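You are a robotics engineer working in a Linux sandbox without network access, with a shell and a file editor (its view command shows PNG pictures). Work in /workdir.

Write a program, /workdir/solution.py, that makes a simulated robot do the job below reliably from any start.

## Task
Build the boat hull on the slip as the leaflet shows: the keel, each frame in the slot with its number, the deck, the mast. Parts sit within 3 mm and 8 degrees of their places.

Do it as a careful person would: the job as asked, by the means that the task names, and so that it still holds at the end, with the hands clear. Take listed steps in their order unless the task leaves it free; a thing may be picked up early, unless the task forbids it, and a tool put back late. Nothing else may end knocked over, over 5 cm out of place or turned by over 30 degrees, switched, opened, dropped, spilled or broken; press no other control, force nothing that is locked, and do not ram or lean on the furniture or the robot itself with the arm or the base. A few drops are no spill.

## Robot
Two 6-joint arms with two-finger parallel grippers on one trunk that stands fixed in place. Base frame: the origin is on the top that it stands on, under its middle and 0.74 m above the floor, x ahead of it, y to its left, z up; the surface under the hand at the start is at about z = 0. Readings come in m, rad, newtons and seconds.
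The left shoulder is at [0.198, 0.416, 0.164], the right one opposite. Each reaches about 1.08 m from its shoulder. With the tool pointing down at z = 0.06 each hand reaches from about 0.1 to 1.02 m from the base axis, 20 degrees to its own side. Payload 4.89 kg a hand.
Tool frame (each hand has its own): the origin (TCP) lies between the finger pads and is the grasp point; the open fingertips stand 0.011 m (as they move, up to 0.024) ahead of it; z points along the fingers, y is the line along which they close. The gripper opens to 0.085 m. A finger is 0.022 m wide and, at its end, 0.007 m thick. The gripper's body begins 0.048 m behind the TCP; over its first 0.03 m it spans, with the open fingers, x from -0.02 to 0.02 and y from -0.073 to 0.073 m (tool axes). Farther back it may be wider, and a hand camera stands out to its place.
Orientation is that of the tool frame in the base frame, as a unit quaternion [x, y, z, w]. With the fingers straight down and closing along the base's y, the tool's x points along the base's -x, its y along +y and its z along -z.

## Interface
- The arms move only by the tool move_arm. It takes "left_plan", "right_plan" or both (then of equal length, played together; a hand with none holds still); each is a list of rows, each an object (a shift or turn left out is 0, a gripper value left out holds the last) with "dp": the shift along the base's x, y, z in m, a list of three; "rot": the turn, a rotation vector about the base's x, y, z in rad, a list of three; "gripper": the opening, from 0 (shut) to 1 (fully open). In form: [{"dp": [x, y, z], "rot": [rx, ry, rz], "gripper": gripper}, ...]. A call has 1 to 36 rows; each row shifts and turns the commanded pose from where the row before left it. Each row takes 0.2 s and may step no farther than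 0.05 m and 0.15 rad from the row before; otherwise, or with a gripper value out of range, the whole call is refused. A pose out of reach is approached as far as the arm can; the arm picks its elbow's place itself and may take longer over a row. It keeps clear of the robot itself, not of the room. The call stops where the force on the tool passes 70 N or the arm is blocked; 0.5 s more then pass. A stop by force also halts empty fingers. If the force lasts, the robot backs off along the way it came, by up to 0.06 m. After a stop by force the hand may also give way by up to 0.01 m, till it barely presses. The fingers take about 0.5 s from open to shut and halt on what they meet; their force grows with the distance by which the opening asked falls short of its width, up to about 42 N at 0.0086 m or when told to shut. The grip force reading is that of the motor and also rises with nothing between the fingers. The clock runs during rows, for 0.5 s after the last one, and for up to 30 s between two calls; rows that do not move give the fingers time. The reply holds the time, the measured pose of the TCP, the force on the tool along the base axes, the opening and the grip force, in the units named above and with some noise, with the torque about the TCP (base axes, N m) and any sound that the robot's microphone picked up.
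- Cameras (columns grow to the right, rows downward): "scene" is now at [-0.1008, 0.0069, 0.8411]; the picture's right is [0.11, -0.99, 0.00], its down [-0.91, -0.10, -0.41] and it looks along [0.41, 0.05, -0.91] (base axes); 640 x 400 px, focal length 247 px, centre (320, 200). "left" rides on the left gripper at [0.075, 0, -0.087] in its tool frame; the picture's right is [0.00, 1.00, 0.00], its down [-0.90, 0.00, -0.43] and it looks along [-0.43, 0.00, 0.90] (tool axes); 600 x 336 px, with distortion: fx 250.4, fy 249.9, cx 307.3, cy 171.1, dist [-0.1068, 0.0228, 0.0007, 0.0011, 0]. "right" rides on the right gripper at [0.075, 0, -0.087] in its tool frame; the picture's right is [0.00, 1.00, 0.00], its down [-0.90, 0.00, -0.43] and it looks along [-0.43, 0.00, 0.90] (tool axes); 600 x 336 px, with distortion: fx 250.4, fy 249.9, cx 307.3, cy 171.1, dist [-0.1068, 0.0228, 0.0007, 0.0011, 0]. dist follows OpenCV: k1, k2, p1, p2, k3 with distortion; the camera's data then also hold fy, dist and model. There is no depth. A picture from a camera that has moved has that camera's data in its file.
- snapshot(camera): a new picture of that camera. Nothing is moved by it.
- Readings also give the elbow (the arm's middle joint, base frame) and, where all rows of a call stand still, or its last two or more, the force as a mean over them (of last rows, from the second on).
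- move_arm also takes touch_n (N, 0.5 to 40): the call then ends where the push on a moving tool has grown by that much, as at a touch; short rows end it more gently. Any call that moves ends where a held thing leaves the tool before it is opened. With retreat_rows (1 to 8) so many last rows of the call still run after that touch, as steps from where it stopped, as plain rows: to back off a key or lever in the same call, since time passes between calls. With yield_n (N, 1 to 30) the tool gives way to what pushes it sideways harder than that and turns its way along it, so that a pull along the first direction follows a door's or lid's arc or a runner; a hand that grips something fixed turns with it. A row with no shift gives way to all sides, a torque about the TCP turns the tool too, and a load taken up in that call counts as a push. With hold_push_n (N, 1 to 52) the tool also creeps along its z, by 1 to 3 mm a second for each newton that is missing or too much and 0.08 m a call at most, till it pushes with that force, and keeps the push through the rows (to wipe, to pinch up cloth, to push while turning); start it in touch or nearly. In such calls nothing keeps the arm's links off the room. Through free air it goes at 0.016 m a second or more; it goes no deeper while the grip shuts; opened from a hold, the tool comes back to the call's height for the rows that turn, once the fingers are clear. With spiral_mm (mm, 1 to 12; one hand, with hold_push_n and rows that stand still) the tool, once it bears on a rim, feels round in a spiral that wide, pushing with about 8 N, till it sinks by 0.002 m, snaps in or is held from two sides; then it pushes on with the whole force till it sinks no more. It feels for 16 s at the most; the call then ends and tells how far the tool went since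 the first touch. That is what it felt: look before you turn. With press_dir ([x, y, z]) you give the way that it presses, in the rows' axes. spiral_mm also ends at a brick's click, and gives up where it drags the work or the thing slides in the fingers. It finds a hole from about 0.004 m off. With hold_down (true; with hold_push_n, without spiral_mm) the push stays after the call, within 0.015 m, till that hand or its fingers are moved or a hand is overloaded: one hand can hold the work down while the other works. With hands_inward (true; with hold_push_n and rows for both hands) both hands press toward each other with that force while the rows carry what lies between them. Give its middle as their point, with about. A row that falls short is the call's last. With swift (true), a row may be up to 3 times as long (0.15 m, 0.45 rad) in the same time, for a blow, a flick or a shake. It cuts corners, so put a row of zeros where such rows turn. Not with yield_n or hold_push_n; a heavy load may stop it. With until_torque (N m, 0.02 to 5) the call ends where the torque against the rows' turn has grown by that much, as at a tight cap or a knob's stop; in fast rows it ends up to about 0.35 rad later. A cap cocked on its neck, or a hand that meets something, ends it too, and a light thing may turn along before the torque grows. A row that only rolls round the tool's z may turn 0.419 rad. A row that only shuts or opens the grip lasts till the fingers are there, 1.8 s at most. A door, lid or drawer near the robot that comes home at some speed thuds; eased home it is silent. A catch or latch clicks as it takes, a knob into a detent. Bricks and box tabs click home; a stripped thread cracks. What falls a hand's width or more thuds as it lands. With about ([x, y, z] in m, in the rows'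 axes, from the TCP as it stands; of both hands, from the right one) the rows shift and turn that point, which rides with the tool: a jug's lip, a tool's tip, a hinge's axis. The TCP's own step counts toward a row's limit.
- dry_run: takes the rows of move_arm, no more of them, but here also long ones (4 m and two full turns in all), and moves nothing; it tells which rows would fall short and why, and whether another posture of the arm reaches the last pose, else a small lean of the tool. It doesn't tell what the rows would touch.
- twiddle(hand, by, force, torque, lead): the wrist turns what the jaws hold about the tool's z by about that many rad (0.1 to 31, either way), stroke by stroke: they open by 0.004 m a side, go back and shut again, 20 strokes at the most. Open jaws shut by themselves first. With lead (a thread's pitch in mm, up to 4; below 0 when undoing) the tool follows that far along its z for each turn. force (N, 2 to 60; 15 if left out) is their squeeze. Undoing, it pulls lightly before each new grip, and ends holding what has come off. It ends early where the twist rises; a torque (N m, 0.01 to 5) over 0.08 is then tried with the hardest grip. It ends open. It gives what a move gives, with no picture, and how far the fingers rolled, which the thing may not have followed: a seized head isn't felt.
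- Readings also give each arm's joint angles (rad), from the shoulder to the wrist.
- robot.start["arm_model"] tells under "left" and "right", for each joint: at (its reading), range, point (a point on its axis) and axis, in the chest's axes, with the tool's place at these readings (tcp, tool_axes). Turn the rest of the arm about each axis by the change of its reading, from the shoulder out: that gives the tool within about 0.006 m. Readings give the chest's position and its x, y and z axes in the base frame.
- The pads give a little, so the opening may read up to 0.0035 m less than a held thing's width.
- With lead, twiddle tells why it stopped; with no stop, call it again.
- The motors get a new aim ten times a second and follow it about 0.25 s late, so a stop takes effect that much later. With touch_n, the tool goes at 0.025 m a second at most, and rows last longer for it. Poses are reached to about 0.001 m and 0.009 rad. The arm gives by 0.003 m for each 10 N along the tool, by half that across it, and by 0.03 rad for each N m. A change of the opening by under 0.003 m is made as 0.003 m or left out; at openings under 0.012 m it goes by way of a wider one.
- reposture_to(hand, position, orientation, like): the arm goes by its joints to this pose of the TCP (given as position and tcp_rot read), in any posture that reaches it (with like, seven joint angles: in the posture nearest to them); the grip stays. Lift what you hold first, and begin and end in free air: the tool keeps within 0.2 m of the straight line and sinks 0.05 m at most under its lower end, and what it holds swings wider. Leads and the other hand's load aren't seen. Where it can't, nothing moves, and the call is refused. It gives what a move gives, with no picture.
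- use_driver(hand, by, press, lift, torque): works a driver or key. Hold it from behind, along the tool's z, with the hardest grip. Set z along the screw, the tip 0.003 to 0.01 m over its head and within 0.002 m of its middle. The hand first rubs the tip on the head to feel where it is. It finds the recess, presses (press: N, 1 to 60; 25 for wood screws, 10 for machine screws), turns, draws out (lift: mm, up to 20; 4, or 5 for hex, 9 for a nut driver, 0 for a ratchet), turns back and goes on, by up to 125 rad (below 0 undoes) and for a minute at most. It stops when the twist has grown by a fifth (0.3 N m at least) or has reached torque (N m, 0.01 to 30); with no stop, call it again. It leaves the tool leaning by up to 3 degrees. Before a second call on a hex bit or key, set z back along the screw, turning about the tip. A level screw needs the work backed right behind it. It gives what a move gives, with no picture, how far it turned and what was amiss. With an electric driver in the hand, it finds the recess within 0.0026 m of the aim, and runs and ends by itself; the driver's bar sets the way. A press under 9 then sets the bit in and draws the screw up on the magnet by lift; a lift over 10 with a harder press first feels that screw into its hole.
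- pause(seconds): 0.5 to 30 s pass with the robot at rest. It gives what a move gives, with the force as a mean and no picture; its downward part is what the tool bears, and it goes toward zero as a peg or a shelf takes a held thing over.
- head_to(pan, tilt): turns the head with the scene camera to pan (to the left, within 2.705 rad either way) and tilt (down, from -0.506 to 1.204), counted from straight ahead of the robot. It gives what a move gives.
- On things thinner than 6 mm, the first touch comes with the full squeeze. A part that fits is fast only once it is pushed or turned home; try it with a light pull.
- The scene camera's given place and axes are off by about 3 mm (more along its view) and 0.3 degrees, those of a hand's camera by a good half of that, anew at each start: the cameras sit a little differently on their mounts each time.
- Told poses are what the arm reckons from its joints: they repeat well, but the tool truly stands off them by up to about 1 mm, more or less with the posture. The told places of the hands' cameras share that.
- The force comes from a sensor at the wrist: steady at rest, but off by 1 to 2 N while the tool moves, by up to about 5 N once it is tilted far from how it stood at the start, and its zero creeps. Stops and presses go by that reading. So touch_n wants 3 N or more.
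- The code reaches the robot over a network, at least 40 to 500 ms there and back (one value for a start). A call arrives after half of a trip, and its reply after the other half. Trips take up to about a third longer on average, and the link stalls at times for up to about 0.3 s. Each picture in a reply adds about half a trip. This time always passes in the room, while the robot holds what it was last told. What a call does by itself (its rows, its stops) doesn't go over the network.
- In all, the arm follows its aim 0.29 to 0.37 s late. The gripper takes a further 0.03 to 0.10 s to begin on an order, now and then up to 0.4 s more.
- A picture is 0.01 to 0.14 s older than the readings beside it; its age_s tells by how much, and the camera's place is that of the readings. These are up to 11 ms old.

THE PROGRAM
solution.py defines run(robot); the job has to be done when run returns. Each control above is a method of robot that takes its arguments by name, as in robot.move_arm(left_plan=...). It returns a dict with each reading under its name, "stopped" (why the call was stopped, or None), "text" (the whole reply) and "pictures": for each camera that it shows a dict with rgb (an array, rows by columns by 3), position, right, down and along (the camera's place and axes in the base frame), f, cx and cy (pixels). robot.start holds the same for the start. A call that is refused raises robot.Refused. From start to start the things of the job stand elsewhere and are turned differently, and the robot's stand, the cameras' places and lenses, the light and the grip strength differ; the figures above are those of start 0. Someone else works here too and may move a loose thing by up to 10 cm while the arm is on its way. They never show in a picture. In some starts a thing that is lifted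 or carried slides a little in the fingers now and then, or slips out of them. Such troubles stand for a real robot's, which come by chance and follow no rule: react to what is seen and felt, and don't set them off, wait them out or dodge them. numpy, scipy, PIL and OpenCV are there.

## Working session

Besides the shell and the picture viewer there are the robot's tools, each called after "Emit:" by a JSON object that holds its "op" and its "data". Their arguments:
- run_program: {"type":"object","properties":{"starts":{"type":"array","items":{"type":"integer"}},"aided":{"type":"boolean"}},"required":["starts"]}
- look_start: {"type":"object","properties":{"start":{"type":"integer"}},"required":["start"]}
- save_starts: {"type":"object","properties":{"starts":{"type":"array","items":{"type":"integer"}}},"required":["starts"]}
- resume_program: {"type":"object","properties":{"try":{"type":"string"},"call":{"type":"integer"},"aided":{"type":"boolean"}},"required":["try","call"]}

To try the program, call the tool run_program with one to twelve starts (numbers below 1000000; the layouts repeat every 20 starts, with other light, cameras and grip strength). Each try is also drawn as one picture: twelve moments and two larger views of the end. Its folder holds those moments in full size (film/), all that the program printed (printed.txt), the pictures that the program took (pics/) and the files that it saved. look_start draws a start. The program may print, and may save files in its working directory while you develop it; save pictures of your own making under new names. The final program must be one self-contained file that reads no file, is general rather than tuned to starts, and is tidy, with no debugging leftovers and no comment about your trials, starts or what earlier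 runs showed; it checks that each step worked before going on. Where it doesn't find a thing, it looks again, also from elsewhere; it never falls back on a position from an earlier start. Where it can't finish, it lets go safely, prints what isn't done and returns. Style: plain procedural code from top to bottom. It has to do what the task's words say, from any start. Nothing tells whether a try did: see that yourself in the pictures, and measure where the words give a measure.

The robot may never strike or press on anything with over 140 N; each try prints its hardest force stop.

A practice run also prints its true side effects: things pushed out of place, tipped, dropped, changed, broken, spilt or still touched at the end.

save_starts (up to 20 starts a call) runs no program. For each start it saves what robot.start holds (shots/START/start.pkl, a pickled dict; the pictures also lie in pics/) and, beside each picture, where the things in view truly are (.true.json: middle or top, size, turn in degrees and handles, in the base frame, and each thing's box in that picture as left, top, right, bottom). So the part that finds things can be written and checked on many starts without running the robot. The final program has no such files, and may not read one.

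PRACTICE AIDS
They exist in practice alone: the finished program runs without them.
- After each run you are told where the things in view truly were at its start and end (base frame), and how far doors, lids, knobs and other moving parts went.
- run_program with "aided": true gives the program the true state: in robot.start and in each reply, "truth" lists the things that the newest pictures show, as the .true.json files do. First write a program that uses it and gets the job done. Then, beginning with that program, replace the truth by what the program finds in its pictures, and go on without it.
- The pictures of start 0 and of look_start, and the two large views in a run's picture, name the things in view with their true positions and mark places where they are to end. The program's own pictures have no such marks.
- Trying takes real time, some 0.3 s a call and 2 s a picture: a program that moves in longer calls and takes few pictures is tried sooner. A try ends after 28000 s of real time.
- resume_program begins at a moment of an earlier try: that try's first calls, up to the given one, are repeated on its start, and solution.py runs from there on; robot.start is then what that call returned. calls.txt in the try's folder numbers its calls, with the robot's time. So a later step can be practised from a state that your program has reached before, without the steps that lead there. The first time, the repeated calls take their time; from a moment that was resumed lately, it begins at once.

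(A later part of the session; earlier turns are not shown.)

View /workdir/tmp/m.png

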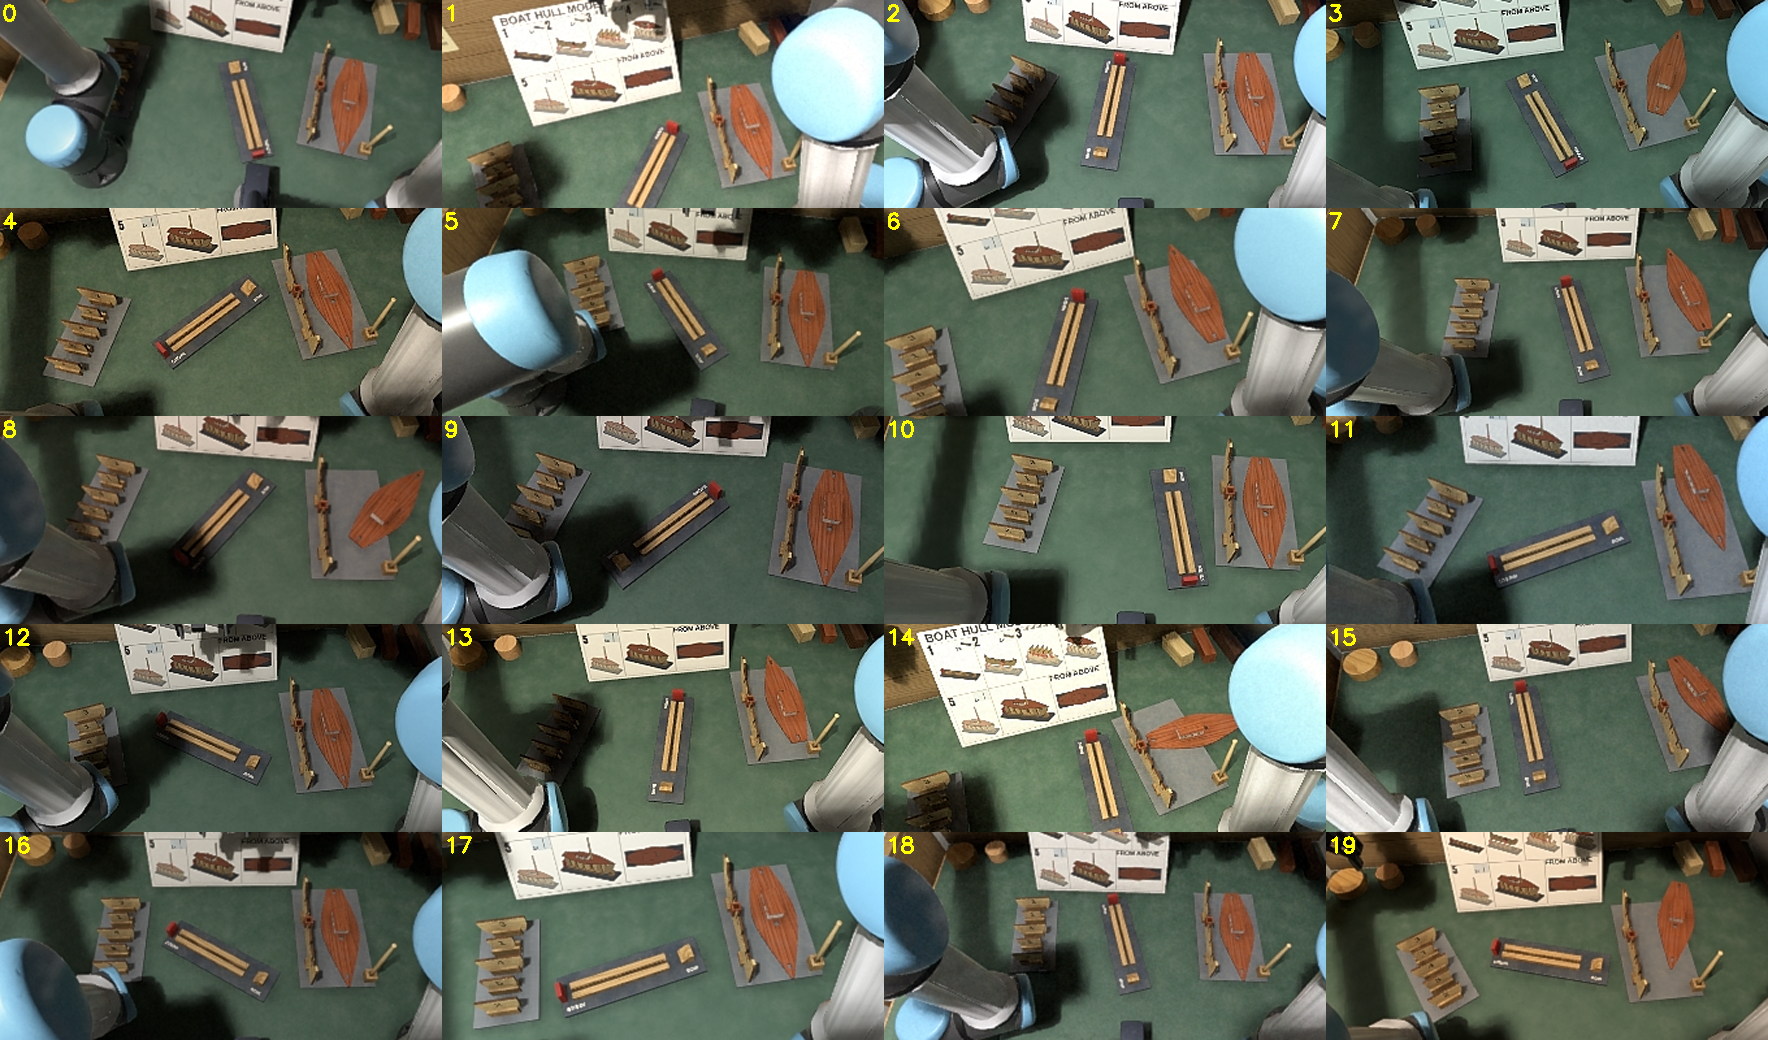

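```bash
cd /workdir; mkdir -p dev; cat > dev/base.py <<'EOF'
import numpy as np, cv2, pickle, json
from scipy.spatial.transform import Rotation as Rot

def Rz(a): return Rot.from_rotvec([0,0,a]).as_matrix()
def Ry(a): return Rot.from_rotvec([0,a,0]).as_matrix()
def Rx(a): return Rot.from_rotvec([a,0,0]).as_matrix()
DOWN=np.diag([-1.,1.,-1.])
S={}
def note(r):
    S['last']=r
    return r
def pose(h):
    r=S['last']
    return np.array(r[h+'_position']), Rot.from_quat(r[h+'_tcp_rot']).as_matrix()
def go(robot,h,p,R=None,grip=None,step=0.045,**kw):
    p0,R0=pose(h)
    if R is None: R=R0
    dp=np.array(p)-p0; rv=Rot.from_matrix(R@R0.T).as_rotvec()
    n=int(max(1,np.ceil(np.linalg.norm(dp)/step),np.ceil(np.linalg.norm(rv)/0.14)))
    row={'dp':list(map(float,dp/n)),'rot':list(map(float,rv/n))}
    if grip is not None: row['gripper']=grip
    while n>0:
        k=min(n,36); n-=k
        r=note(robot.move_arm(**{h+'_plan':[row]*k},**kw))
        if r['stopped']: print('stopped',r['stopped']); break
    return r
def snap(robot,h,name):
    r=robot.snapshot(camera=h)
    pic=r['pictures'][h]
    d={k:v for k,v in pic.items()}
    d['truth']=r.get('truth')
    d['tcp']=pose(h) if h!='scene' else None
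    pickle.dump(d,open(name+'.pkl','wb'))
    cv2.imwrite(name+'.png',pic['rgb'][:,:,::-1])
    return pic
def truth(r):
    t=r['truth']
    if isinstance(t,dict): t=t['things']
    return {x['name']:x for x in t if not(x['name']=='leaflet' and x['centre'][2]>0.2)}
CAM=np.array([0.075,0,-0.087]); ALONG=np.array([-0.4287,0,0.9034])
def look(robot,h,target,R,dist,name):
    p=np.array(target)-R@ALONG*dist-R@CAM
    r=go(robot,h,p,R)
    print(name,np.round(p,3),r[h+'_position'],r[h+'_joint angles'])
    return snap(robot,h,name)
EOF
cat > dev/e1.py <<'EOF'
def run(robot):
    import os
    print(os.getcwd(), os.listdir('.'))
    note(robot.start)
    print(robot.start['truth'])
    T=truth(robot.start)
    r=go(robot,'left',[0.35,0.40,0.3])
    print(r['text']); print(r.keys(), r['pictures'].keys())
    L=np.array(T['leaflet']['centre'])
    R=Ry(-0.45)@DOWN
    look(robot,'right',L,R,0.33,'leaf_all')
    for i,(dy,dz) in enumerate([(0.13,0.05),(0.0,0.05),(-0.13,0.05),(-0.13,-0.05),(0,-0.05),(0.13,-0.05)]):
        look(robot,'right',L+[dz*0.7-0.03,dy,dz+0.03],R,0.2,'leaf%d'%i)
    go(robot,'right',[0.35,0,0.3],DOWN)
    s=np.array(T['building slip']['centre'])
    look(robot,'right',s,DOWN,0.25,'slip')
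    k=np.array(T['boat keel']['centre'])
    go(robot,'right',[0.35,-0.2,0.35],DOWN)
    look(robot,'right',k,Rz(-np.pi/2)@DOWN,0.32,'keel')
    f=np.array(T['aft frame']['centre'])
    look(robot,'left',f,DOWN,0.25,'rack')
    look(robot,'left',f,Ry(-0.4)@DOWN,0.25,'rack2')
EOF
cat dev/base.py dev/e1.py > solution.py
```

```text
(no output)
```

Emit:
{"op": "run_program", "data": {"starts": [17], "aided": true}}

```text
start 17: the program ran to its end; ended at 26 s after 25 calls; force stops 0; side effects: none; picture: runs/003_start17/film.png
truly, at the start (base frame, m): building slip middle [0.286, 0.025, 0.025], turned -82.0 degrees; boat keel middle [0.362, -0.221, 0.051], turned -3.0 degrees; bow frame middle [0.398, 0.282, 0.038], turned -93.0 degrees; fore frame middle [0.26, 0.288, 0.038], turned -93.0 degrees; midship frame middle [0.444, 0.279, 0.038], turned -93.0 degrees; aft frame middle [0.352, 0.284, 0.038], turned -93.0 degrees; stern frame middle [0.306, 0.286, 0.038], turned -93.0 degrees; boat deck middle [0.356, -0.314, 0.021], turned 177.0 degrees; boat mast middle [0.229, -0.361, 0.099], turned -93.0 degrees; leaflet middle [0.622, 0.051, 0.133], turned -93.0 degrees; frame rack board middle [0.352, 0.284, 0.016], turned -93.0 degrees; keel and deck board middle [0.358, -0.287, 0.017], turned -93.0 degrees; pear bowl blank middle [0.68, 0.465, 0.021], turned -171.0 degrees; lime spindle blank middle [0.663, -0.45, 0.023], turned -169.0 degrees
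truly, at the end (base frame, m): building slip middle [0.286, 0.025, 0.025], turned -82.0 degrees; boat keel middle [0.362, -0.221, 0.051], turned -3.0 degrees; bow frame middle [0.398, 0.282, 0.038], turned -93.0 degrees; fore frame middle [0.26, 0.288, 0.038], turned -93.0 degrees; midship frame middle [0.444, 0.279, 0.038], turned -93.0 degrees; aft frame middle [0.352, 0.284, 0.038], turned -93.0 degrees; stern frame middle [0.306, 0.286, 0.038], turned -93.0 degrees; boat deck middle [0.356, -0.314, 0.021], turned 177.0 degrees; boat mast middle [0.229, -0.361, 0.099], turned -93.0 degrees; frame rack board middle [0.352, 0.284, 0.016], turned -93.0 degrees; keel and deck board middle [0.358, -0.287, 0.017], turned -93.0 degrees; leaflet middle [0.622, 0.051, 0.133], turned -93.0 degrees
.663, -0.45, 0.023], 'size': [0.105, 0.045, 0.045], 'yaw': -169.0, 'tilt': 0, 'foot_top_z': [0.0, 0.045]}]
t: 1.3
left_position: [0.3501, 0.3997, 0.2994]
left_tcp_rot: [0.0, 1.0, -0.002, 0.001]
left_wrist_force: [0.1, 0.3, 0.2]
left_wrist_torque: [-0.04, 0.03, 0.0]
left_finger_gap: 0.0852
left_finger_force: 0.0
left_joint angles: [-0.412, -0.583, 0.0, 2.096, 1.513, 1.567, -0.412]
left_elbow: [-0.1508, 0.3199, 0.519]
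right_position: [0.5482, -0.1162, 0.2739]
right_tcp_rot: [-0.001, 1.0, 0.0, -0.001]
right_wrist_force: [0.0, 0.1, 0.2]
right_wrist_torque: [-0.01, 0.01, 0.0]
right_finger_gap: 0.0852
right_finger_force: 0.1
right_joint angles: [0.321, 0.173, 0.0, 1.567, 1.74, 1.571, 0.321]
right_elbow: [0.127, -0.39, 0.5829]
left joints allow a turn about the tool's z of: [2.618, -3.316]
chest position: [-0.0, -0.0001, 0.164]
chest axes: [[1.0, 0.0001, 0.0], [-0.0001, 1.0, 0.0], [0.0, 0.0, 1.0]]
head pan, tilt: [-0.208, 1.072]
dict_keys(['stopped', 'text', 't', 'left_position', 'left_tcp_rot', 'left_wrist_force', 'left_wrist_torque', 'left_finger_gap', 'left_finger_force', 'left_joint angles', 'left_elbow', 'right_position', 'right_tcp_rot', 'right_wrist_force', 'right_wrist_torque', 'right_finger_gap', 'right_finger_force', 'right_joint angles', 'right_elbow', "left joints allow a turn about the tool's z of", 'chest position', 'chest axes', 'head pan, tilt', 'truth', 'pictures']) dict_keys([])
leaf_all [0.47  0.051 0.294] [0.4704, 0.0507, 0.2947] [0.756, 0.169, 0.0, 1.669, 2.18, 1.874, 0.705]
leaf0 [0.577 0.181 0.293] [0.576, 0.181, 0.292] [0.787, 0.578, 0.0, 1.1, 2.0, 1.885, 0.738]
leaf1 [0.577 0.051 0.293] [0.5767, 0.0508, 0.293] [0.635, 0.325, 0.0, 1.484, 2.183, 1.827, 0.579]
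leaf2 [ 0.577 -0.079  0.293] [0.5769, -0.0786, 0.2925] [0.438, 0.12, 0.0, 1.749, 2.285, 1.756, 0.403]
leaf3 [ 0.507 -0.079  0.193] [0.5065, -0.0791, 0.1928] [0.506, 0.103, 0.0, 2.049, 2.553, 1.789, 0.463]
leaf4 [0.507 0.051 0.193] [0.5065, 0.0517, 0.1928] [0.714, 0.314, 0.0, 1.768, 2.431, 1.862, 0.66]
leaf5 [0.507 0.181 0.193] [0.5063, 0.1811, 0.193] [0.859, 0.541, 0.0, 1.414, 2.26, 1.906, 0.808]
slip [0.254 0.025 0.164] [0.2539, 0.0251, 0.1644] [0.881, 0.045, 0.0, 2.009, 2.056, 1.573, 0.88]
keel [ 0.362 -0.159  0.253] [0.3618, -0.1581, 0.2534] [0.372, -0.255, 0.0, 2.03, 1.772, 1.569, 1.941]
rack [0.32  0.284 0.177] [0.3196, 0.2843, 0.1769] [0.01, -0.529, 0.0, 2.389, 1.859, 1.574, 0.012]
rack2 [0.268 0.284 0.153] [0.2685, 0.2838, 0.1535] [0.007, -1.04, 0.0, 2.717, 2.077, 1.567, 0.009]
```

```bash
cd /workdir; ls -R runs/003_start17 | head -70; head -c 600 runs/003_start17/printed.txt; cat runs/003_start17/calls.txt | cut -c1-150
```

```text
runs/003_start17:
calls.txt
film
film.png
keel.pkl
keel.png
leaf0.pkl
leaf0.png
leaf1.pkl
leaf1.png
leaf2.pkl
leaf2.png
leaf3.pkl
leaf3.png
leaf4.pkl
leaf4.png
leaf5.pkl
leaf5.png
leaf_all.pkl
leaf_all.png
pics
printed.txt
rack.pkl
rack.png
rack2.pkl
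rack2.png
slip.pkl
slip.png
solution.py

runs/003_start17/film:
00_0s.png
01_0s.png
02_6s.png
03_6s.png
04_11s.png
05_11s.png
06_17s.png
07_17s.png
08_22s.png
09_22s.png
10_26s.png
11_26s.png

runs/003_start17/pics:
000_left.json
000_left.png
000_right.json
000_right.png
000_scene.json
000_scene.png
003_right.json
003_right.png
005_right.json
005_right.png
008_right.json
008_right.png
010_right.json
010_right.png
012_right.json
012_right.png
014_right.json
014_right.png
017_right.json
017_right.png
021_right.json
021_right.png
025_right.json
025_right.png
027_left.json
/workdir/runs/003_start17 ['.link', 'solution.py', 'printed.txt', 'pics']
[{'name': 'building slip', 'centre': [0.286, 0.025, 0.025], 'size': [0.31, 0.09, 0.05], 'yaw': -82.0, 'tilt': 0, 'foot_top_z': [0.0, 0.05]}, {'name': 'boat keel', 'centre': [0.362, -0.221, 0.051], 'size': [0.29, 0.02, 0.085], 'yaw': -3.0, 'tilt': 0, 'foot_top_z': [0.008, 0.093]}, {'name': 'bow frame', 'centre': [0.398, 0.282, 0.038], 'size': [0.052, 0.006, 0.06], 'yaw': -93.0, 'tilt': 0, 'foot_top_z': [0.008, 0.068]}, {'name': 'fore frame', 'centre': [0.26, 0.288, 0.038], 'size': [0.08, 0.006, 0.06], 'yaw': -93.0, 'tilt'1 1.3 s move_arm
2 3.1 s move_arm
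3 3.2 s snapshot
4 4.8 s move_arm
5 5.0 s snapshot
6 6.4 s move_arm
7 6.5 s snapshot
8 8.1 s move_arm
9 8.2 s snapshot
10 9.6 s move_arm
11 9.8 s snapshot
12 11.3 s move_arm
13 11.4 s snapshot
14 12.8 s move_arm
15 12.9 s snapshot
16 15.0 s move_arm
17 16.5 s move_arm
18 16.6 s snapshot
19 19.0 s move_arm
20 22.2 s move_arm
21 22.3 s snapshot
22 23.9 s move_arm
23 24.0 s snapshot
24 25.4 s move_arm
25 25.6 s snapshot
```

View /workdir/runs/003_start17/film.png

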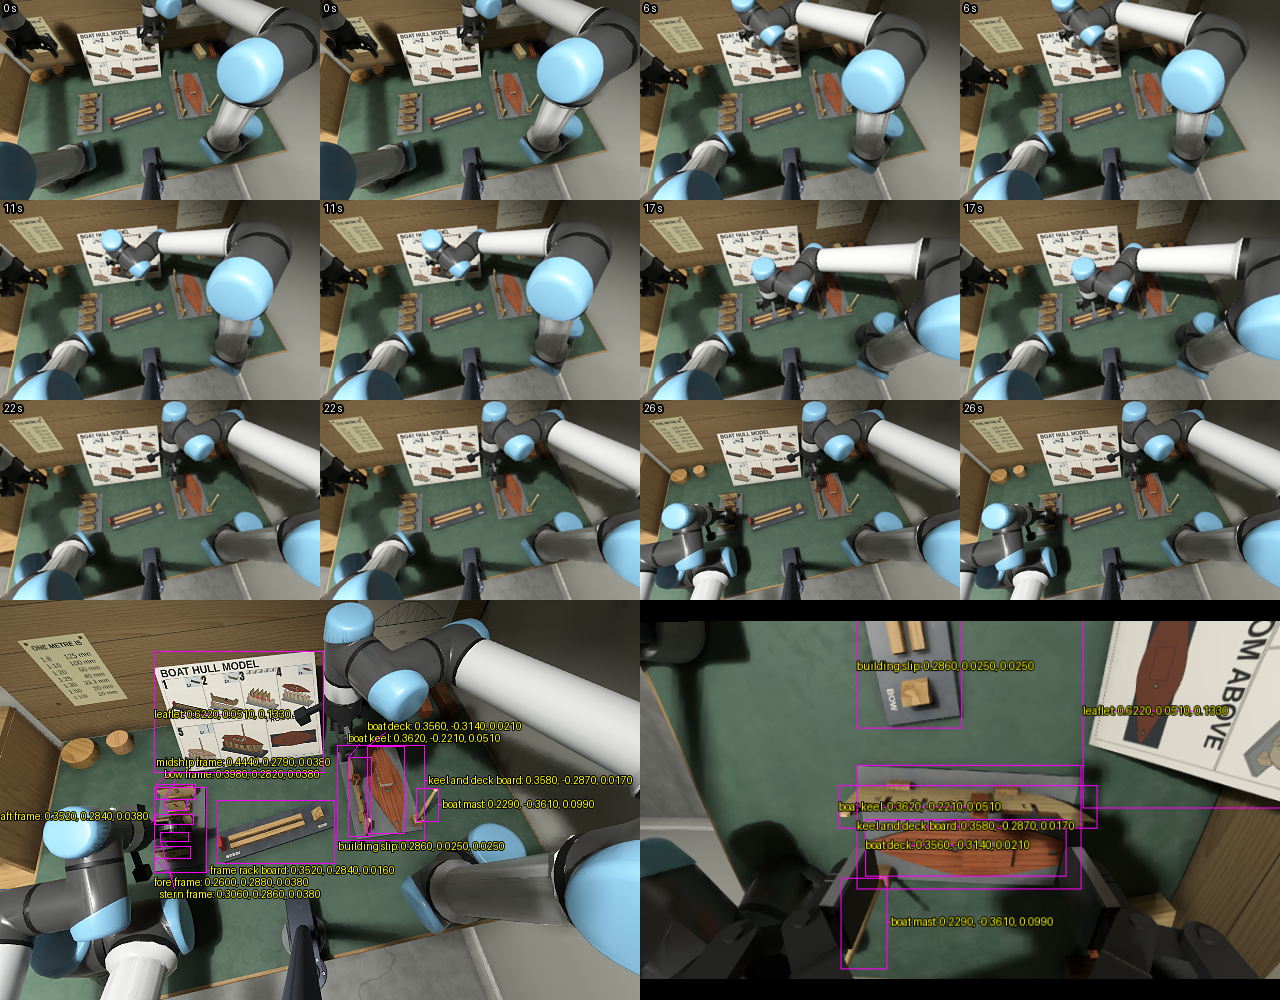

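```bash
cd /workdir; cat > dev/mont.py <<'EOF'
import sys,cv2,numpy as np
# usage: mont.py out cols scale rot files...
out,cols,sc,rot=sys.argv[1],int(sys.argv[2]),float(sys.argv[3]),int(sys.argv[4])
ims=[]
for f in sys.argv[5:]:
    m=cv2.imread(f)
    if rot: m=cv2.rotate(m,cv2.ROTATE_180)
    m=cv2.resize(m,None,fx=sc,fy=sc,interpolation=cv2.INTER_CUBIC)
    cv2.putText(m,f.split('/')[-1][:-4],(2,14),0,0.5,(0,255,255),1)
    ims.append(m)
H=max(m.shape[0] for m in ims);W=max(m.shape[1] for m in ims)
ims=[cv2.copyMakeBorder(m,0,H-m.shape[0],0,W-m.shape[1],0) for m in ims]
while len(ims)%cols: ims.append(np.zeros_like(ims[0]))
cv2.imwrite(out,np.vstack([np.hstack(ims[i:i+cols]) for i in range(0,len(ims),cols)]))
EOF
R=runs/003_start17; python3 dev/mont.py tmp/a.png 2 1.5 1 $R/leaf0.png $R/leaf2.png $R/leaf5.png $R/leaf3.png;  python3 dev/mont.py tmp/b.png 2 1.5 1 $R/slip.png $R/keel.png $R/rack.png $R/rack2.png
```

```text
(no output)
```

View /workdir/tmp/a.png

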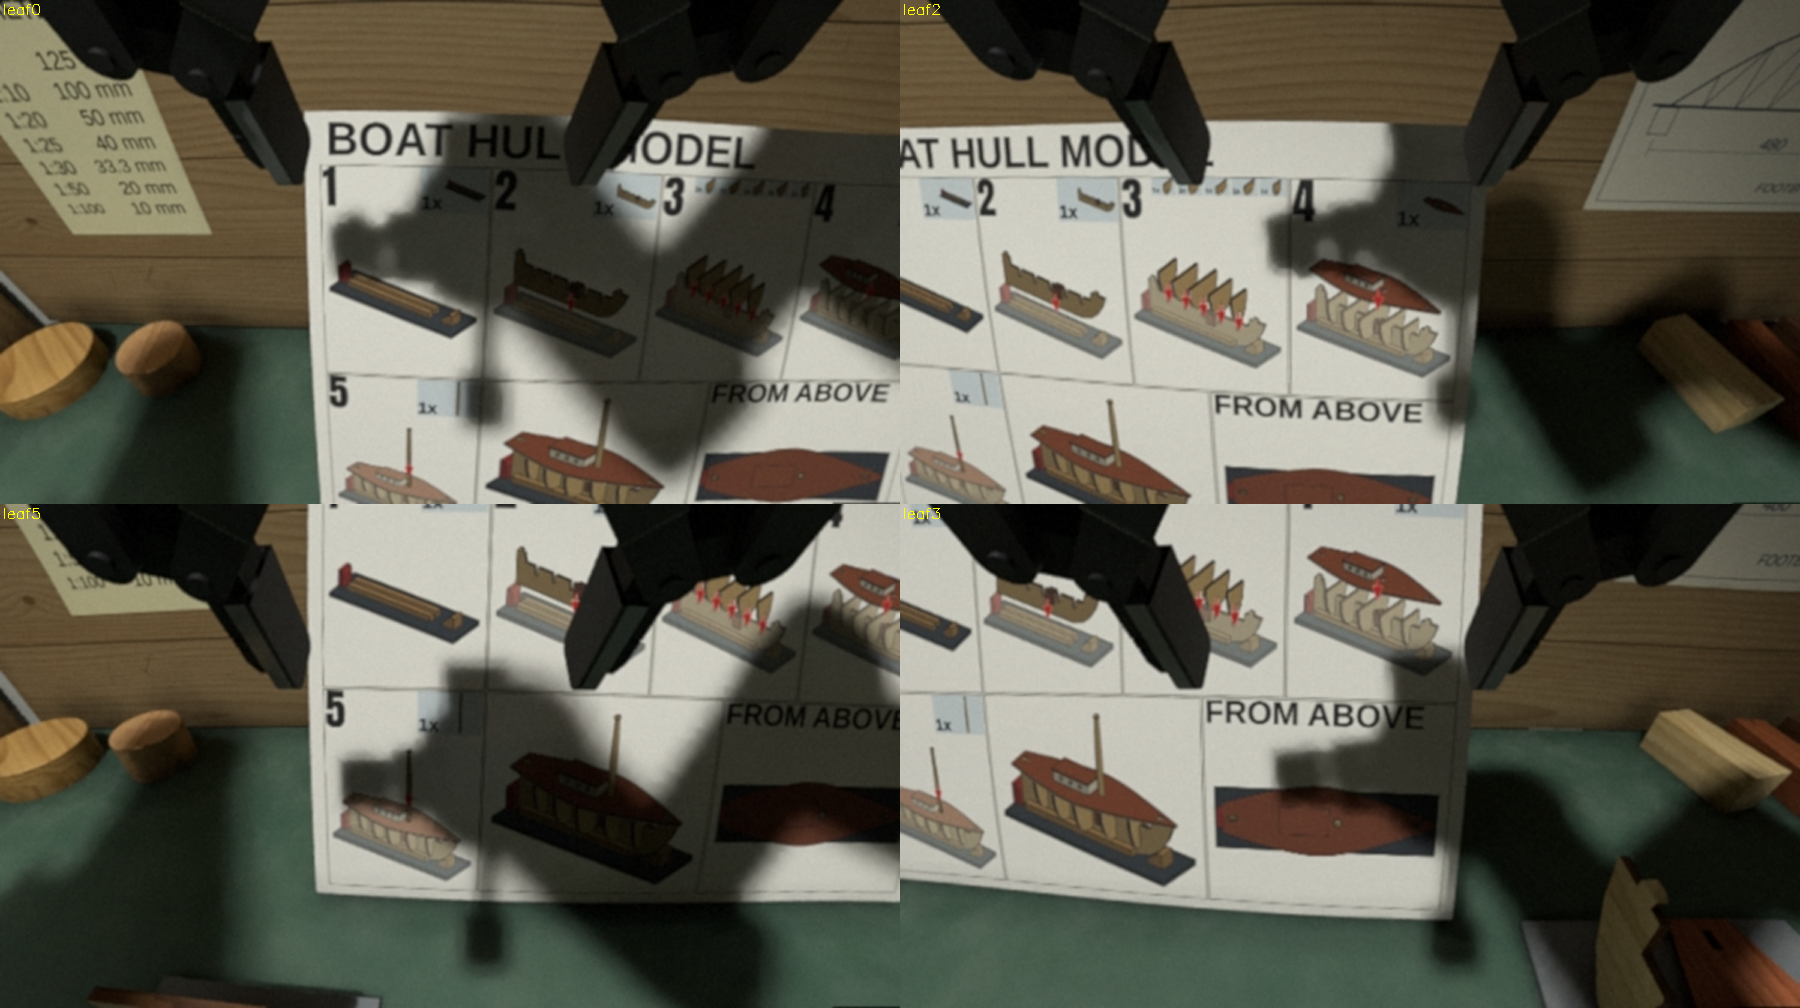

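View /workdir/tmp/b.png

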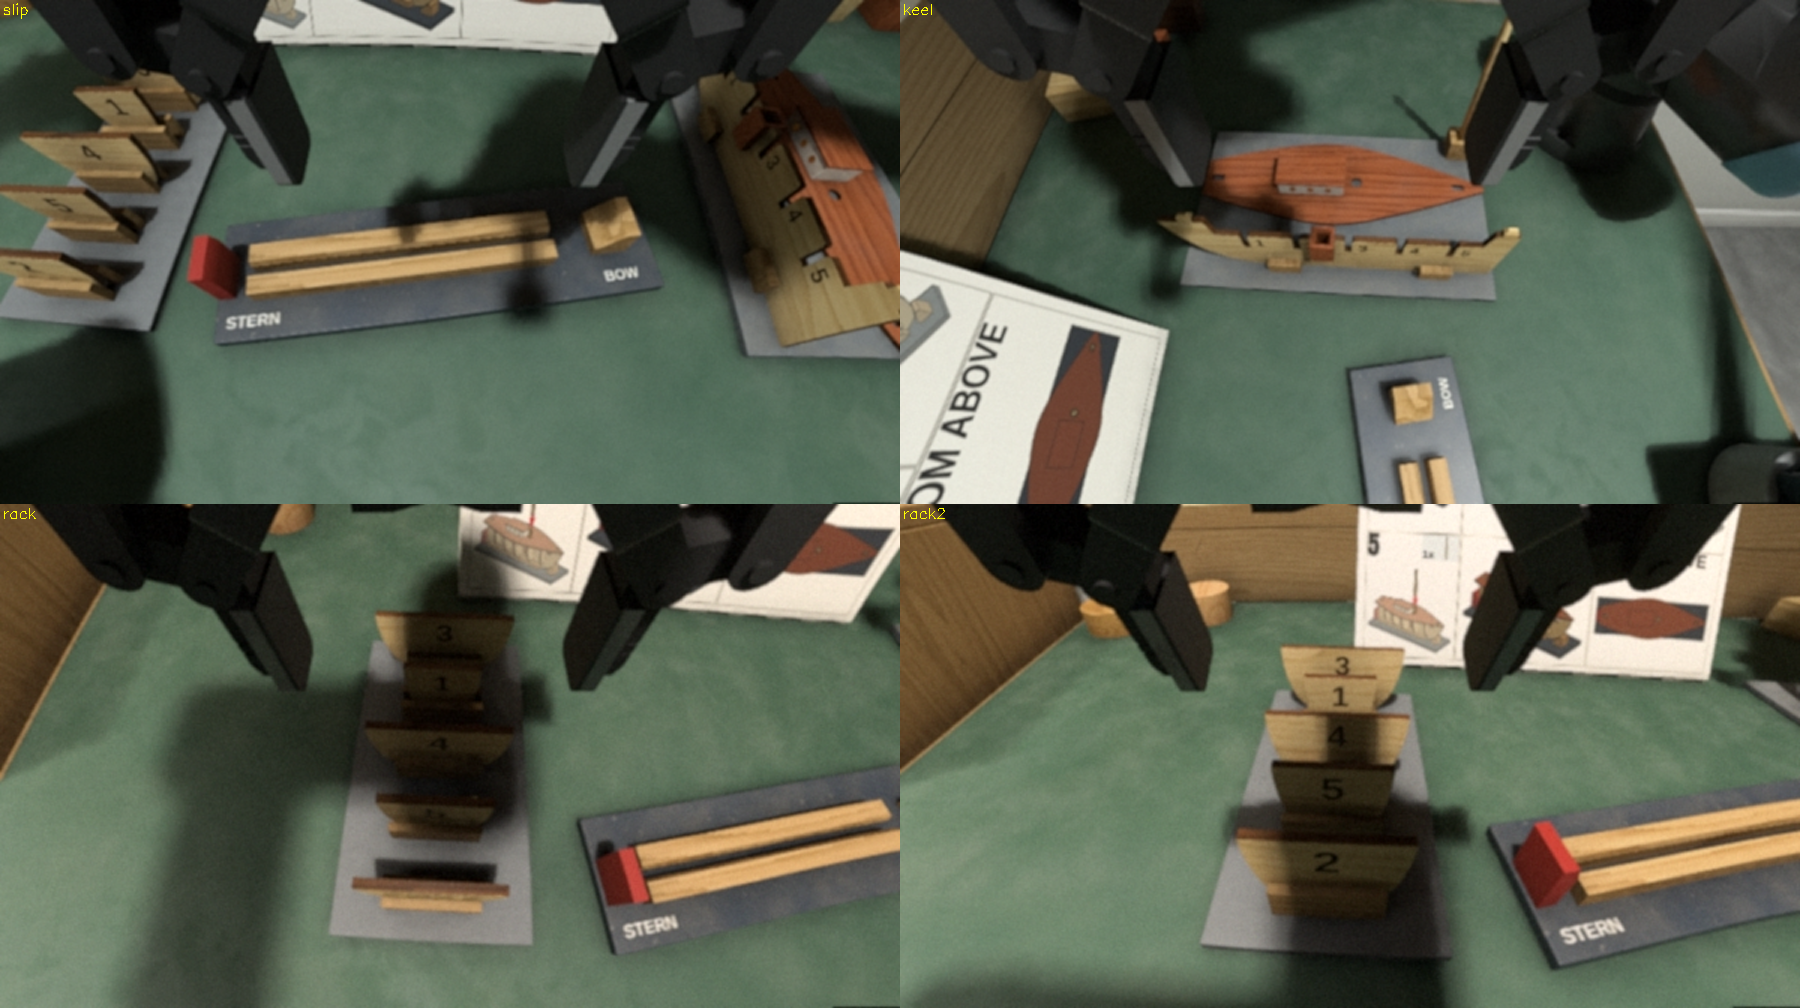

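```bash
cd /workdir; python3 -c "
import cv2, numpy as np
for c in ['right','left']:
  ims=[cv2.imread(f'shots/{i}/pics/000_{c}.png') for i in range(20)]
  for i,m in enumerate(ims):
    g=cv2.cvtColor(m,cv2.COLOR_BGR2GRAY).astype(np.float32)
    gx=cv2.Sobel(g,cv2.CV_32F,1,0);gy=cv2.Sobel(g,cv2.CV_32F,0,1)
    g2=cv2.GaussianBlur(g,(0,0),1.5)
    hx=cv2.Sobel(g2,cv2.CV_32F,1,0);hy=cv2.Sobel(g2,cv2.CV_32F,0,1)
    a=np.hypot(gx,gy);b=np.hypot(hx,hy);k=b>np.percentile(b,99)
    import json;j=json.load(open(f'shots/{i}/pics/000_{c}.json'))
    print(c,i,'sharp %.2f'%np.median(a[k]/b[k]),'noise %.1f'%np.median(np.abs(cv2.Laplacian(g,cv2.CV_32F))),'mean %.0f'%g.mean(),j['f'],j['fy'],j['cx'],j['cy'],j['dist'])
  ims=[cv2.resize(i,None,fx=0.75,fy=0.75,interpolation=cv2.INTER_AREA) for i in ims]
  for i,m in enumerate(ims): cv2.putText(m,str(i),(2,20),0,0.7,(0,255,255),2)
  cv2.imwrite(f'tmp/m{c}.png',np.vstack([np.hstack(ims[r*4:r*4+4]) for r in range(5)]))
"
```

```text
right 0 sharp 1.92 noise 2.0 mean 92 250.4 249.9 307.3 171.1 [-0.1068, 0.0228, 0.0007, 0.0011, 0]
right 1 sharp 1.89 noise 3.0 mean 107 250.4 249.9 307.3 171.1 [-0.1068, 0.0228, 0.0007, 0.0011, 0]
right 2 sharp 1.83 noise 3.0 mean 110 250.4 249.9 307.3 171.1 [-0.1068, 0.0228, 0.0007, 0.0011, 0]
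right 3 sharp 2.06 noise 4.0 mean 85 250.4 249.9 307.3 171.1 [-0.1068, 0.0228, 0.0007, 0.0011, 0]
right 4 sharp 1.55 noise 3.0 mean 83 250.4 249.9 307.3 171.1 [-0.1068, 0.0228, 0.0007, 0.0011, 0]
right 5 sharp 1.78 noise 3.0 mean 104 250.4 249.9 307.3 171.1 [-0.1068, 0.0228, 0.0007, 0.0011, 0]
right 6 sharp 2.09 noise 3.0 mean 89 250.4 249.9 307.3 171.1 [-0.1068, 0.0228, 0.0007, 0.0011, 0]
right 7 sharp 1.66 noise 5.0 mean 98 250.4 249.9 307.3 171.1 [-0.1068, 0.0228, 0.0007, 0.0011, 0]
right 8 sharp 1.77 noise 6.0 mean 95 250.4 249.9 307.3 171.1 [-0.1068, 0.0228, 0.0007, 0.0011, 0]
right 9 sharp 1.67 noise 3.0 mean 91 250.4 249.9 307.3 171.1 [-0.1068, 0.0228, 0.0007, 0.0011, 0]
right 10 sharp 1.89 noise 5.0 mean 90 250.4 249.9 307.3 171.1 [-0.1068, 0.0228, 0.0007, 0.0011, 0]
right 11 sharp 1.86 noise 6.0 mean 111 250.4 249.9 307.3 171.1 [-0.1068, 0.0228, 0.0007, 0.0011, 0]
right 12 sharp 1.57 noise 4.0 mean 101 250.4 249.9 307.3 171.1 [-0.1068, 0.0228, 0.0007, 0.0011, 0]
right 13 sharp 1.66 noise 3.0 mean 87 250.4 249.9 307.3 171.1 [-0.1068, 0.0228, 0.0007, 0.0011, 0]
right 14 sharp 1.79 noise 4.0 mean 106 250.4 249.9 307.3 171.1 [-0.1068, 0.0228, 0.0007, 0.0011, 0]
right 15 sharp 1.80 noise 6.0 mean 100 250.4 249.9 307.3 171.1 [-0.1068, 0.0228, 0.0007, 0.0011, 0]
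right 16 sharp 1.82 noise 4.0 mean 112 250.4 249.9 307.3 171.1 [-0.1068, 0.0228, 0.0007, 0.0011, 0]
right 17 sharp 1.58 noise 3.0 mean 97 250.4 249.9 307.3 171.1 [-0.1068, 0.0228, 0.0007, 0.0011, 0]
right 18 sharp 1.80 noise 5.0 mean 95 250.4 249.9 307.3 171.1 [-0.1068, 0.0228, 0.0007, 0.0011, 0]
right 19 sharp 2.02 noise 5.0 mean 114 250.4 249.9 307.3 171.1 [-0.1068, 0.0228, 0.0007, 0.0011, 0]
left 0 sharp 1.60 noise 5.0 mean 108 250.4 249.9 307.3 171.1 [-0.1068, 0.0228, 0.0007, 0.0011, 0]
left 1 sharp 1.53 noise 3.0 mean 91 250.4 249.9 307.3 171.1 [-0.1068, 0.0228, 0.0007, 0.0011, 0]
left 2 sharp 1.76 noise 3.0 mean 89 250.4 249.9 307.3 171.1 [-0.1068, 0.0228, 0.0007, 0.0011, 0]
left 3 sharp 1.89 noise 4.0 mean 85 250.4 249.9 307.3 171.1 [-0.1068, 0.0228, 0.0007, 0.0011, 0]
left 4 sharp 1.87 noise 4.0 mean 88 250.4 249.9 307.3 171.1 [-0.1068, 0.0228, 0.0007, 0.0011, 0]
left 5 sharp 1.58 noise 4.0 mean 88 250.4 249.9 307.3 171.1 [-0.1068, 0.0228, 0.0007, 0.0011, 0]
left 6 sharp 1.68 noise 4.0 mean 80 250.4 249.9 307.3 171.1 [-0.1068, 0.0228, 0.0007, 0.0011, 0]
left 7 sharp 1.84 noise 6.0 mean 88 250.4 249.9 307.3 171.1 [-0.1068, 0.0228, 0.0007, 0.0011, 0]
left 8 sharp 1.74 noise 3.0 mean 92 250.4 249.9 307.3 171.1 [-0.1068, 0.0228, 0.0007, 0.0011, 0]
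left 9 sharp 1.83 noise 4.0 mean 105 250.4 249.9 307.3 171.1 [-0.1068, 0.0228, 0.0007, 0.0011, 0]
left 10 sharp 1.62 noise 5.0 mean 101 250.4 249.9 307.3 171.1 [-0.1068, 0.0228, 0.0007, 0.0011, 0]
left 11 sharp 1.51 noise 5.0 mean 100 250.4 249.9 307.3 171.1 [-0.1068, 0.0228, 0.0007, 0.0011, 0]
left 12 sharp 1.61 noise 5.0 mean 73 250.4 249.9 307.3 171.1 [-0.1068, 0.0228, 0.0007, 0.0011, 0]
left 13 sharp 1.79 noise 6.0 mean 87 250.4 249.9 307.3 171.1 [-0.1068, 0.0228, 0.0007, 0.0011, 0]
left 14 sharp 1.54 noise 4.0 mean 92 250.4 249.9 307.3 171.1 [-0.1068, 0.0228, 0.0007, 0.0011, 0]
left 15 sharp 1.73 noise 3.0 mean 100 250.4 249.9 307.3 171.1 [-0.1068, 0.0228, 0.0007, 0.0011, 0]
left 16 sharp 1.57 noise 3.0 mean 102 250.4 249.9 307.3 171.1 [-0.1068, 0.0228, 0.0007, 0.0011, 0]
left 17 sharp 1.50 noise 4.0 mean 90 250.4 249.9 307.3 171.1 [-0.1068, 0.0228, 0.0007, 0.0011, 0]
left 18 sharp 1.74 noise 5.0 mean 92 250.4 249.9 307.3 171.1 [-0.1068, 0.0228, 0.0007, 0.0011, 0]
left 19 sharp 1.52 noise 3.0 mean 91 250.4 249.9 307.3 171.1 [-0.1068, 0.0228, 0.0007, 0.0011, 0]
```

View /workdir/tmp/mright.png

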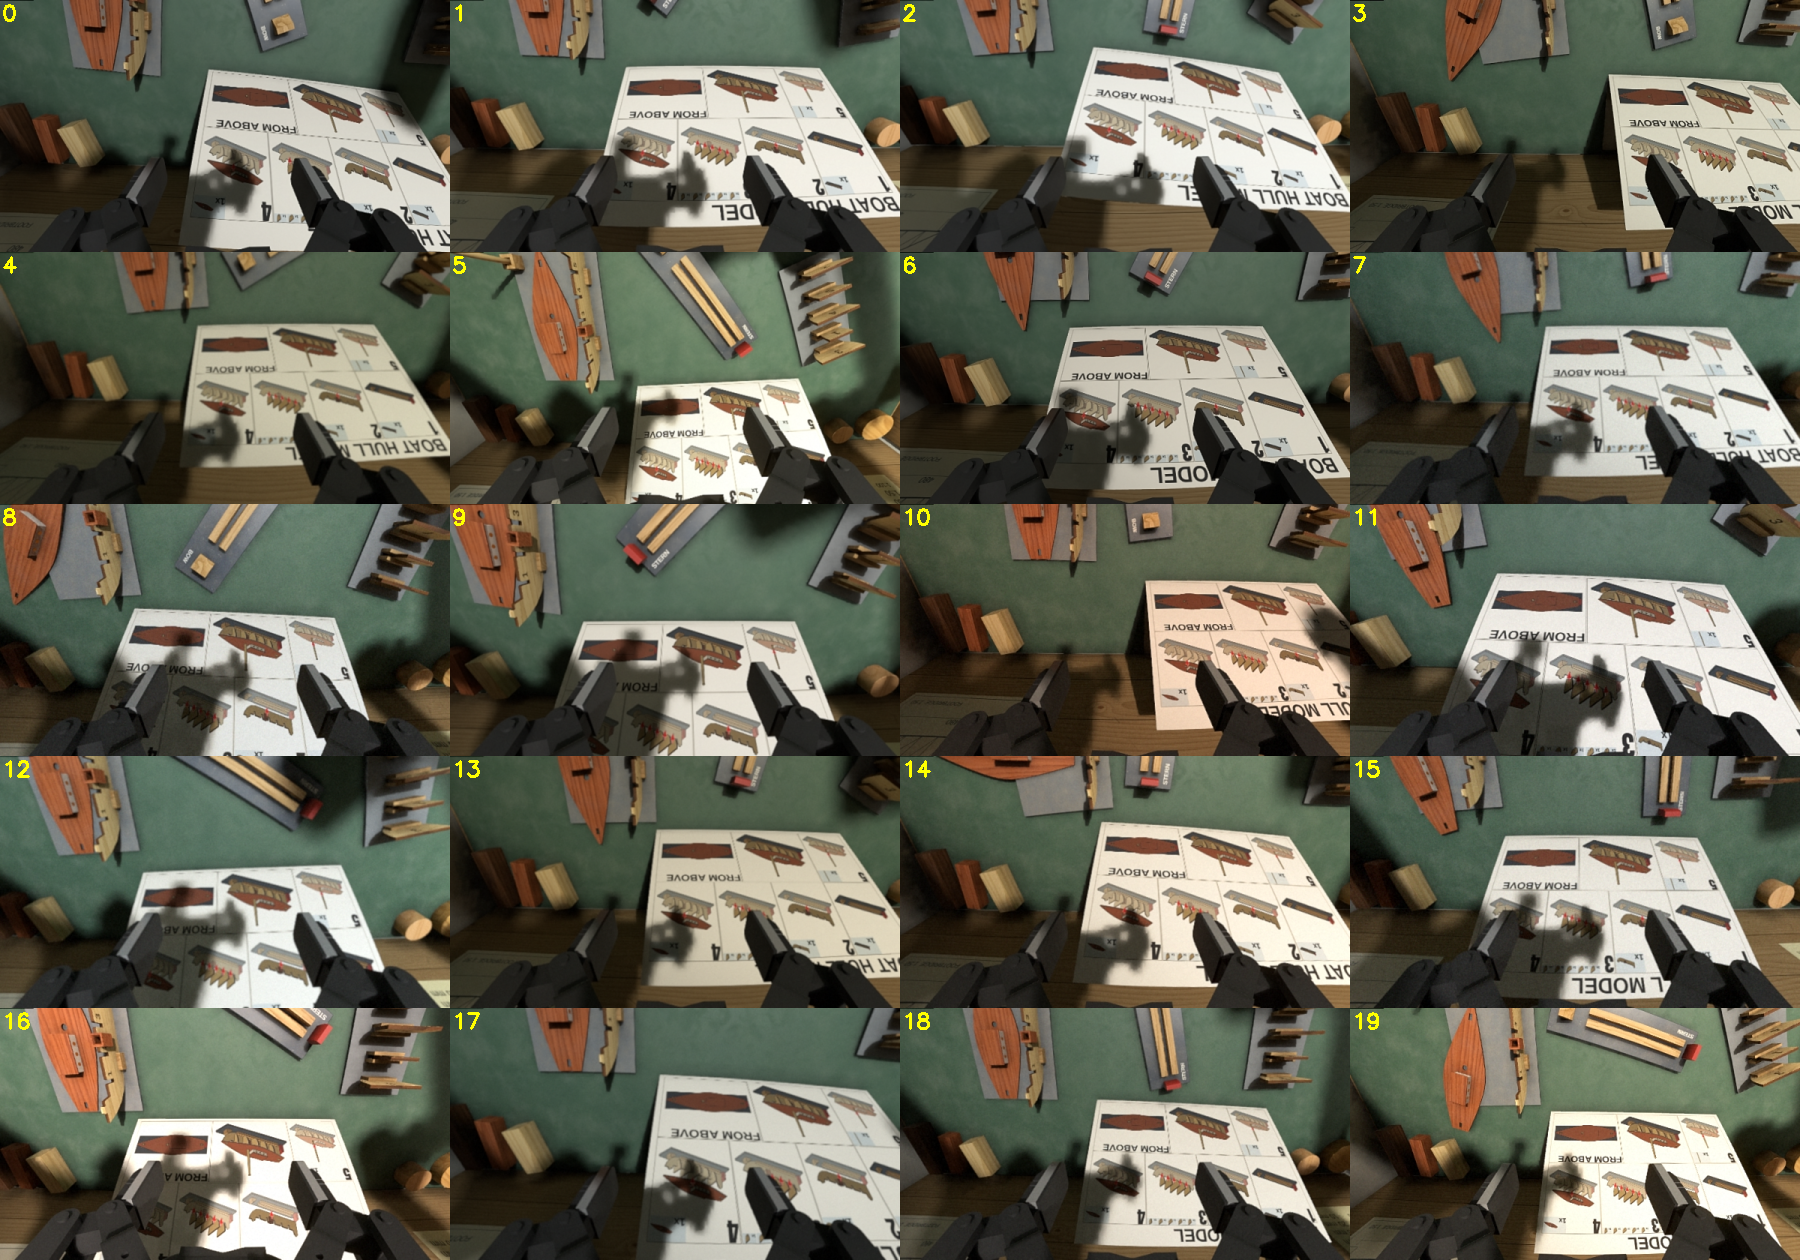

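```bash
cd /workdir; cat > dev/base.py <<'EOF'
import numpy as np, cv2, pickle, json
from scipy.spatial.transform import Rotation as Rot

def Rz(a): return Rot.from_rotvec([0,0,a]).as_matrix()
def Ry(a): return Rot.from_rotvec([0,a,0]).as_matrix()
def Rx(a): return Rot.from_rotvec([a,0,0]).as_matrix()
DOWN=np.diag([-1.,1.,-1.])
S={}
def note(r):
    S['last']=r
    return r
def pose(h):
    r=S['last']
    return np.array(r[h+'_position']), Rot.from_quat(r[h+'_tcp_rot']).as_matrix()
def ori(yaw,tilt=0): return Rz(yaw)@Ry(-tilt)@DOWN
YT={'left':(0,0),'right':(0,0)}
def go(robot,h,p,yaw=None,tilt=0,grip=None,step=0.045,**kw):
    p0,R0=pose(h); y0,t0=YT[h]
    if yaw is None: yaw=y0
    dp=np.array(p)-p0
    n=int(max(1,np.ceil(np.linalg.norm(dp)/step),np.ceil(np.hypot(yaw-y0,tilt-t0)/0.135)))
    rows=[]
    for i in range(1,n+1):
        R=ori(y0+(yaw-y0)*i/n,t0+(tilt-t0)*i/n)
        row={'dp':list(map(float,dp/n)),'rot':list(map(float,Rot.from_matrix(R@R0.T).as_rotvec()))}
        if grip is not None: row['gripper']=grip
        rows.append(row); R0=R
    YT[h]=(yaw,tilt)
    for i in range(0,n,36):
        r=note(robot.move_arm(**{h+'_plan':rows[i:i+36]},**kw))
        if r['stopped']: print('stopped',r['stopped']); break
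    return r
def snap(robot,h,name):
    r=note(robot.snapshot(camera=h)) if False else robot.snapshot(camera=h)
    pic=r['pictures'][h]
    d={k:v for k,v in pic.items()}
    d['truth']=r.get('truth')
    d['tcp']=pose(h) if h!='scene' else None
    d['reply']={k:v for k,v in r.items() if k not in('pictures','truth')}
    pickle.dump(d,open(name+'.pkl','wb'))
    cv2.imwrite(name+'.png',pic['rgb'][:,:,::-1])
    return pic
def truth(r):
    t=r['truth']
    if isinstance(t,dict): t=t['things']
    return {x['name']:x for x in t if not(x['name']=='leaflet' and x['centre'][2]>0.2)}
CAM=np.array([0.075,0,-0.087]); ALONG=np.array([-0.4287,0,0.9034])
def look(robot,h,target,yaw,tilt,dist,name):
    R=ori(yaw,tilt)
    p=np.array(target)-R@ALONG*dist-R@CAM
    r=go(robot,h,p,yaw,tilt)
    note(robot.pause(seconds=0.5))
    print(name,np.round(p,3),r[h+'_position'],r[h+'_joint angles'])
    return snap(robot,h,name)
def W(t,x,y,z):
    c=t['centre']; return np.array([c[0],c[1],0])+Rz(np.radians(t['yaw']))@[x,y,z]
EOF
cat > dev/e2.py <<'EOF'
def run(robot):
    note(robot.start)
    T=truth(robot.start)
    r=go(robot,'left',[0.45,0.62,0.36])
    h='right'
    s=T['building slip']; ys=np.radians(s['yaw'])
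    go(robot,h,[0.35,0,0.3])
    for i,x in enumerate([-0.11,0,0.11]):
        look(robot,h,W(s,x,0,0.02),ys+np.pi/2,-0.44,0.17,'slip_top%d'%i)
    for i,x in enumerate([0.08,0,-0.11]):
        look(robot,h,W(s,x,0,0.03),ys+np.pi/2,0.55,0.17,'slip_side%d'%i)
    go(robot,h,[0.35,0,0.25])
    look(robot,h,W(s,0.08,0,0.02),ys,0.2,0.17,'slip_bow')
    look(robot,h,W(s,-0.12,0,0.03),ys+np.pi,0.2,0.17,'slip_stern')
    go(robot,h,[0.35,0,0.25])
    k=T['boat keel']
    go(robot,h,[0.35,-0.1,0.25],-np.pi/2)
    for i,x in enumerate([-0.11,-0.03,0.04,0.11]):
        look(robot,h,W(k,x,0,0.065),-np.pi/2,0.65,0.16,'keel_side%d'%i)
    look(robot,h,W(k,0,0,0.05),-np.pi/2,0.65,0.22,'keel_sideall')
    go(robot,h,[0.35,-0.15,0.27],-np.pi/2)
    for i,x in enumerate([-0.11,0.0,0.11]):
        look(robot,h,W(k,x,0.,0.07),-np.pi/2,-0.0,0.16,'keel_obl%d'%i)
    go(robot,h,[0.35,-0.2,0.27],0)
    for i,x in enumerate([-0.11,0.03,0.11]):
        look(robot,h,W(k,x,0,0.07),0,-0.44,0.17,'keel_top%d'%i)
    d=T['boat deck']
    go(robot,h,[0.45,-0.25,0.27],0)
    look(robot,h,W(d,0,0,0.01),np.radians(d['yaw']-180),-0.44,0.30,'deck_all')
    look(robot,h,W(d,0,0,0.02),np.radians(d['yaw']-180),0,0.19,'deck_obl')
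    look(robot,h,W(d,-0.1,0,0.02),np.radians(d['yaw']-180),-0.44,0.17,'deck_aft')
    go(robot,h,[0.45,-0.3,0.3],0)
    go(robot,h,[0.45,-0.3,0.3],-np.pi/2)
    look(robot,h,W(d,0,0,0.01),np.radians(d['yaw']-270),-0.44,0.24,'deck_all2')
    look(robot,h,W(d,0,0,0.02),np.radians(d['yaw']-270),0.1,0.19,'deck_side')
    go(robot,h,[0.35,-0.25,0.3],-np.pi/2)
    m=T['boat mast']
    look(robot,h,W(m,0,0,0.16),-np.pi/2,0.6,0.17,'mast_top')
    look(robot,h,W(m,0,0,0.09),-np.pi/2,0.4,0.24,'mast_all')
    go(robot,h,[0.3,-0.1,0.3],0)
    f=T['aft frame']; yf=np.radians(f['yaw']+90)
    go(robot,h,[0.3,0.2,0.25],yf)
    f=T['fore frame']
    look(robot,h,W(f,0,0,0.045),yf,0.5,0.16,'frame_front')
    look(robot,h,W(f,0,0.03,0.06),yf,-0.44,0.16,'frame_top')
    look(robot,h,W(f,0,0.12,0.06),yf,-0.44,0.16,'frame_top2')
    look(robot,h,W(f,0,0.09,0.05),yf+np.pi/2,0.3,0.19,'frame_side')
EOF
cat dev/base.py dev/e2.py > solution.py
```

```text
(no output)
```

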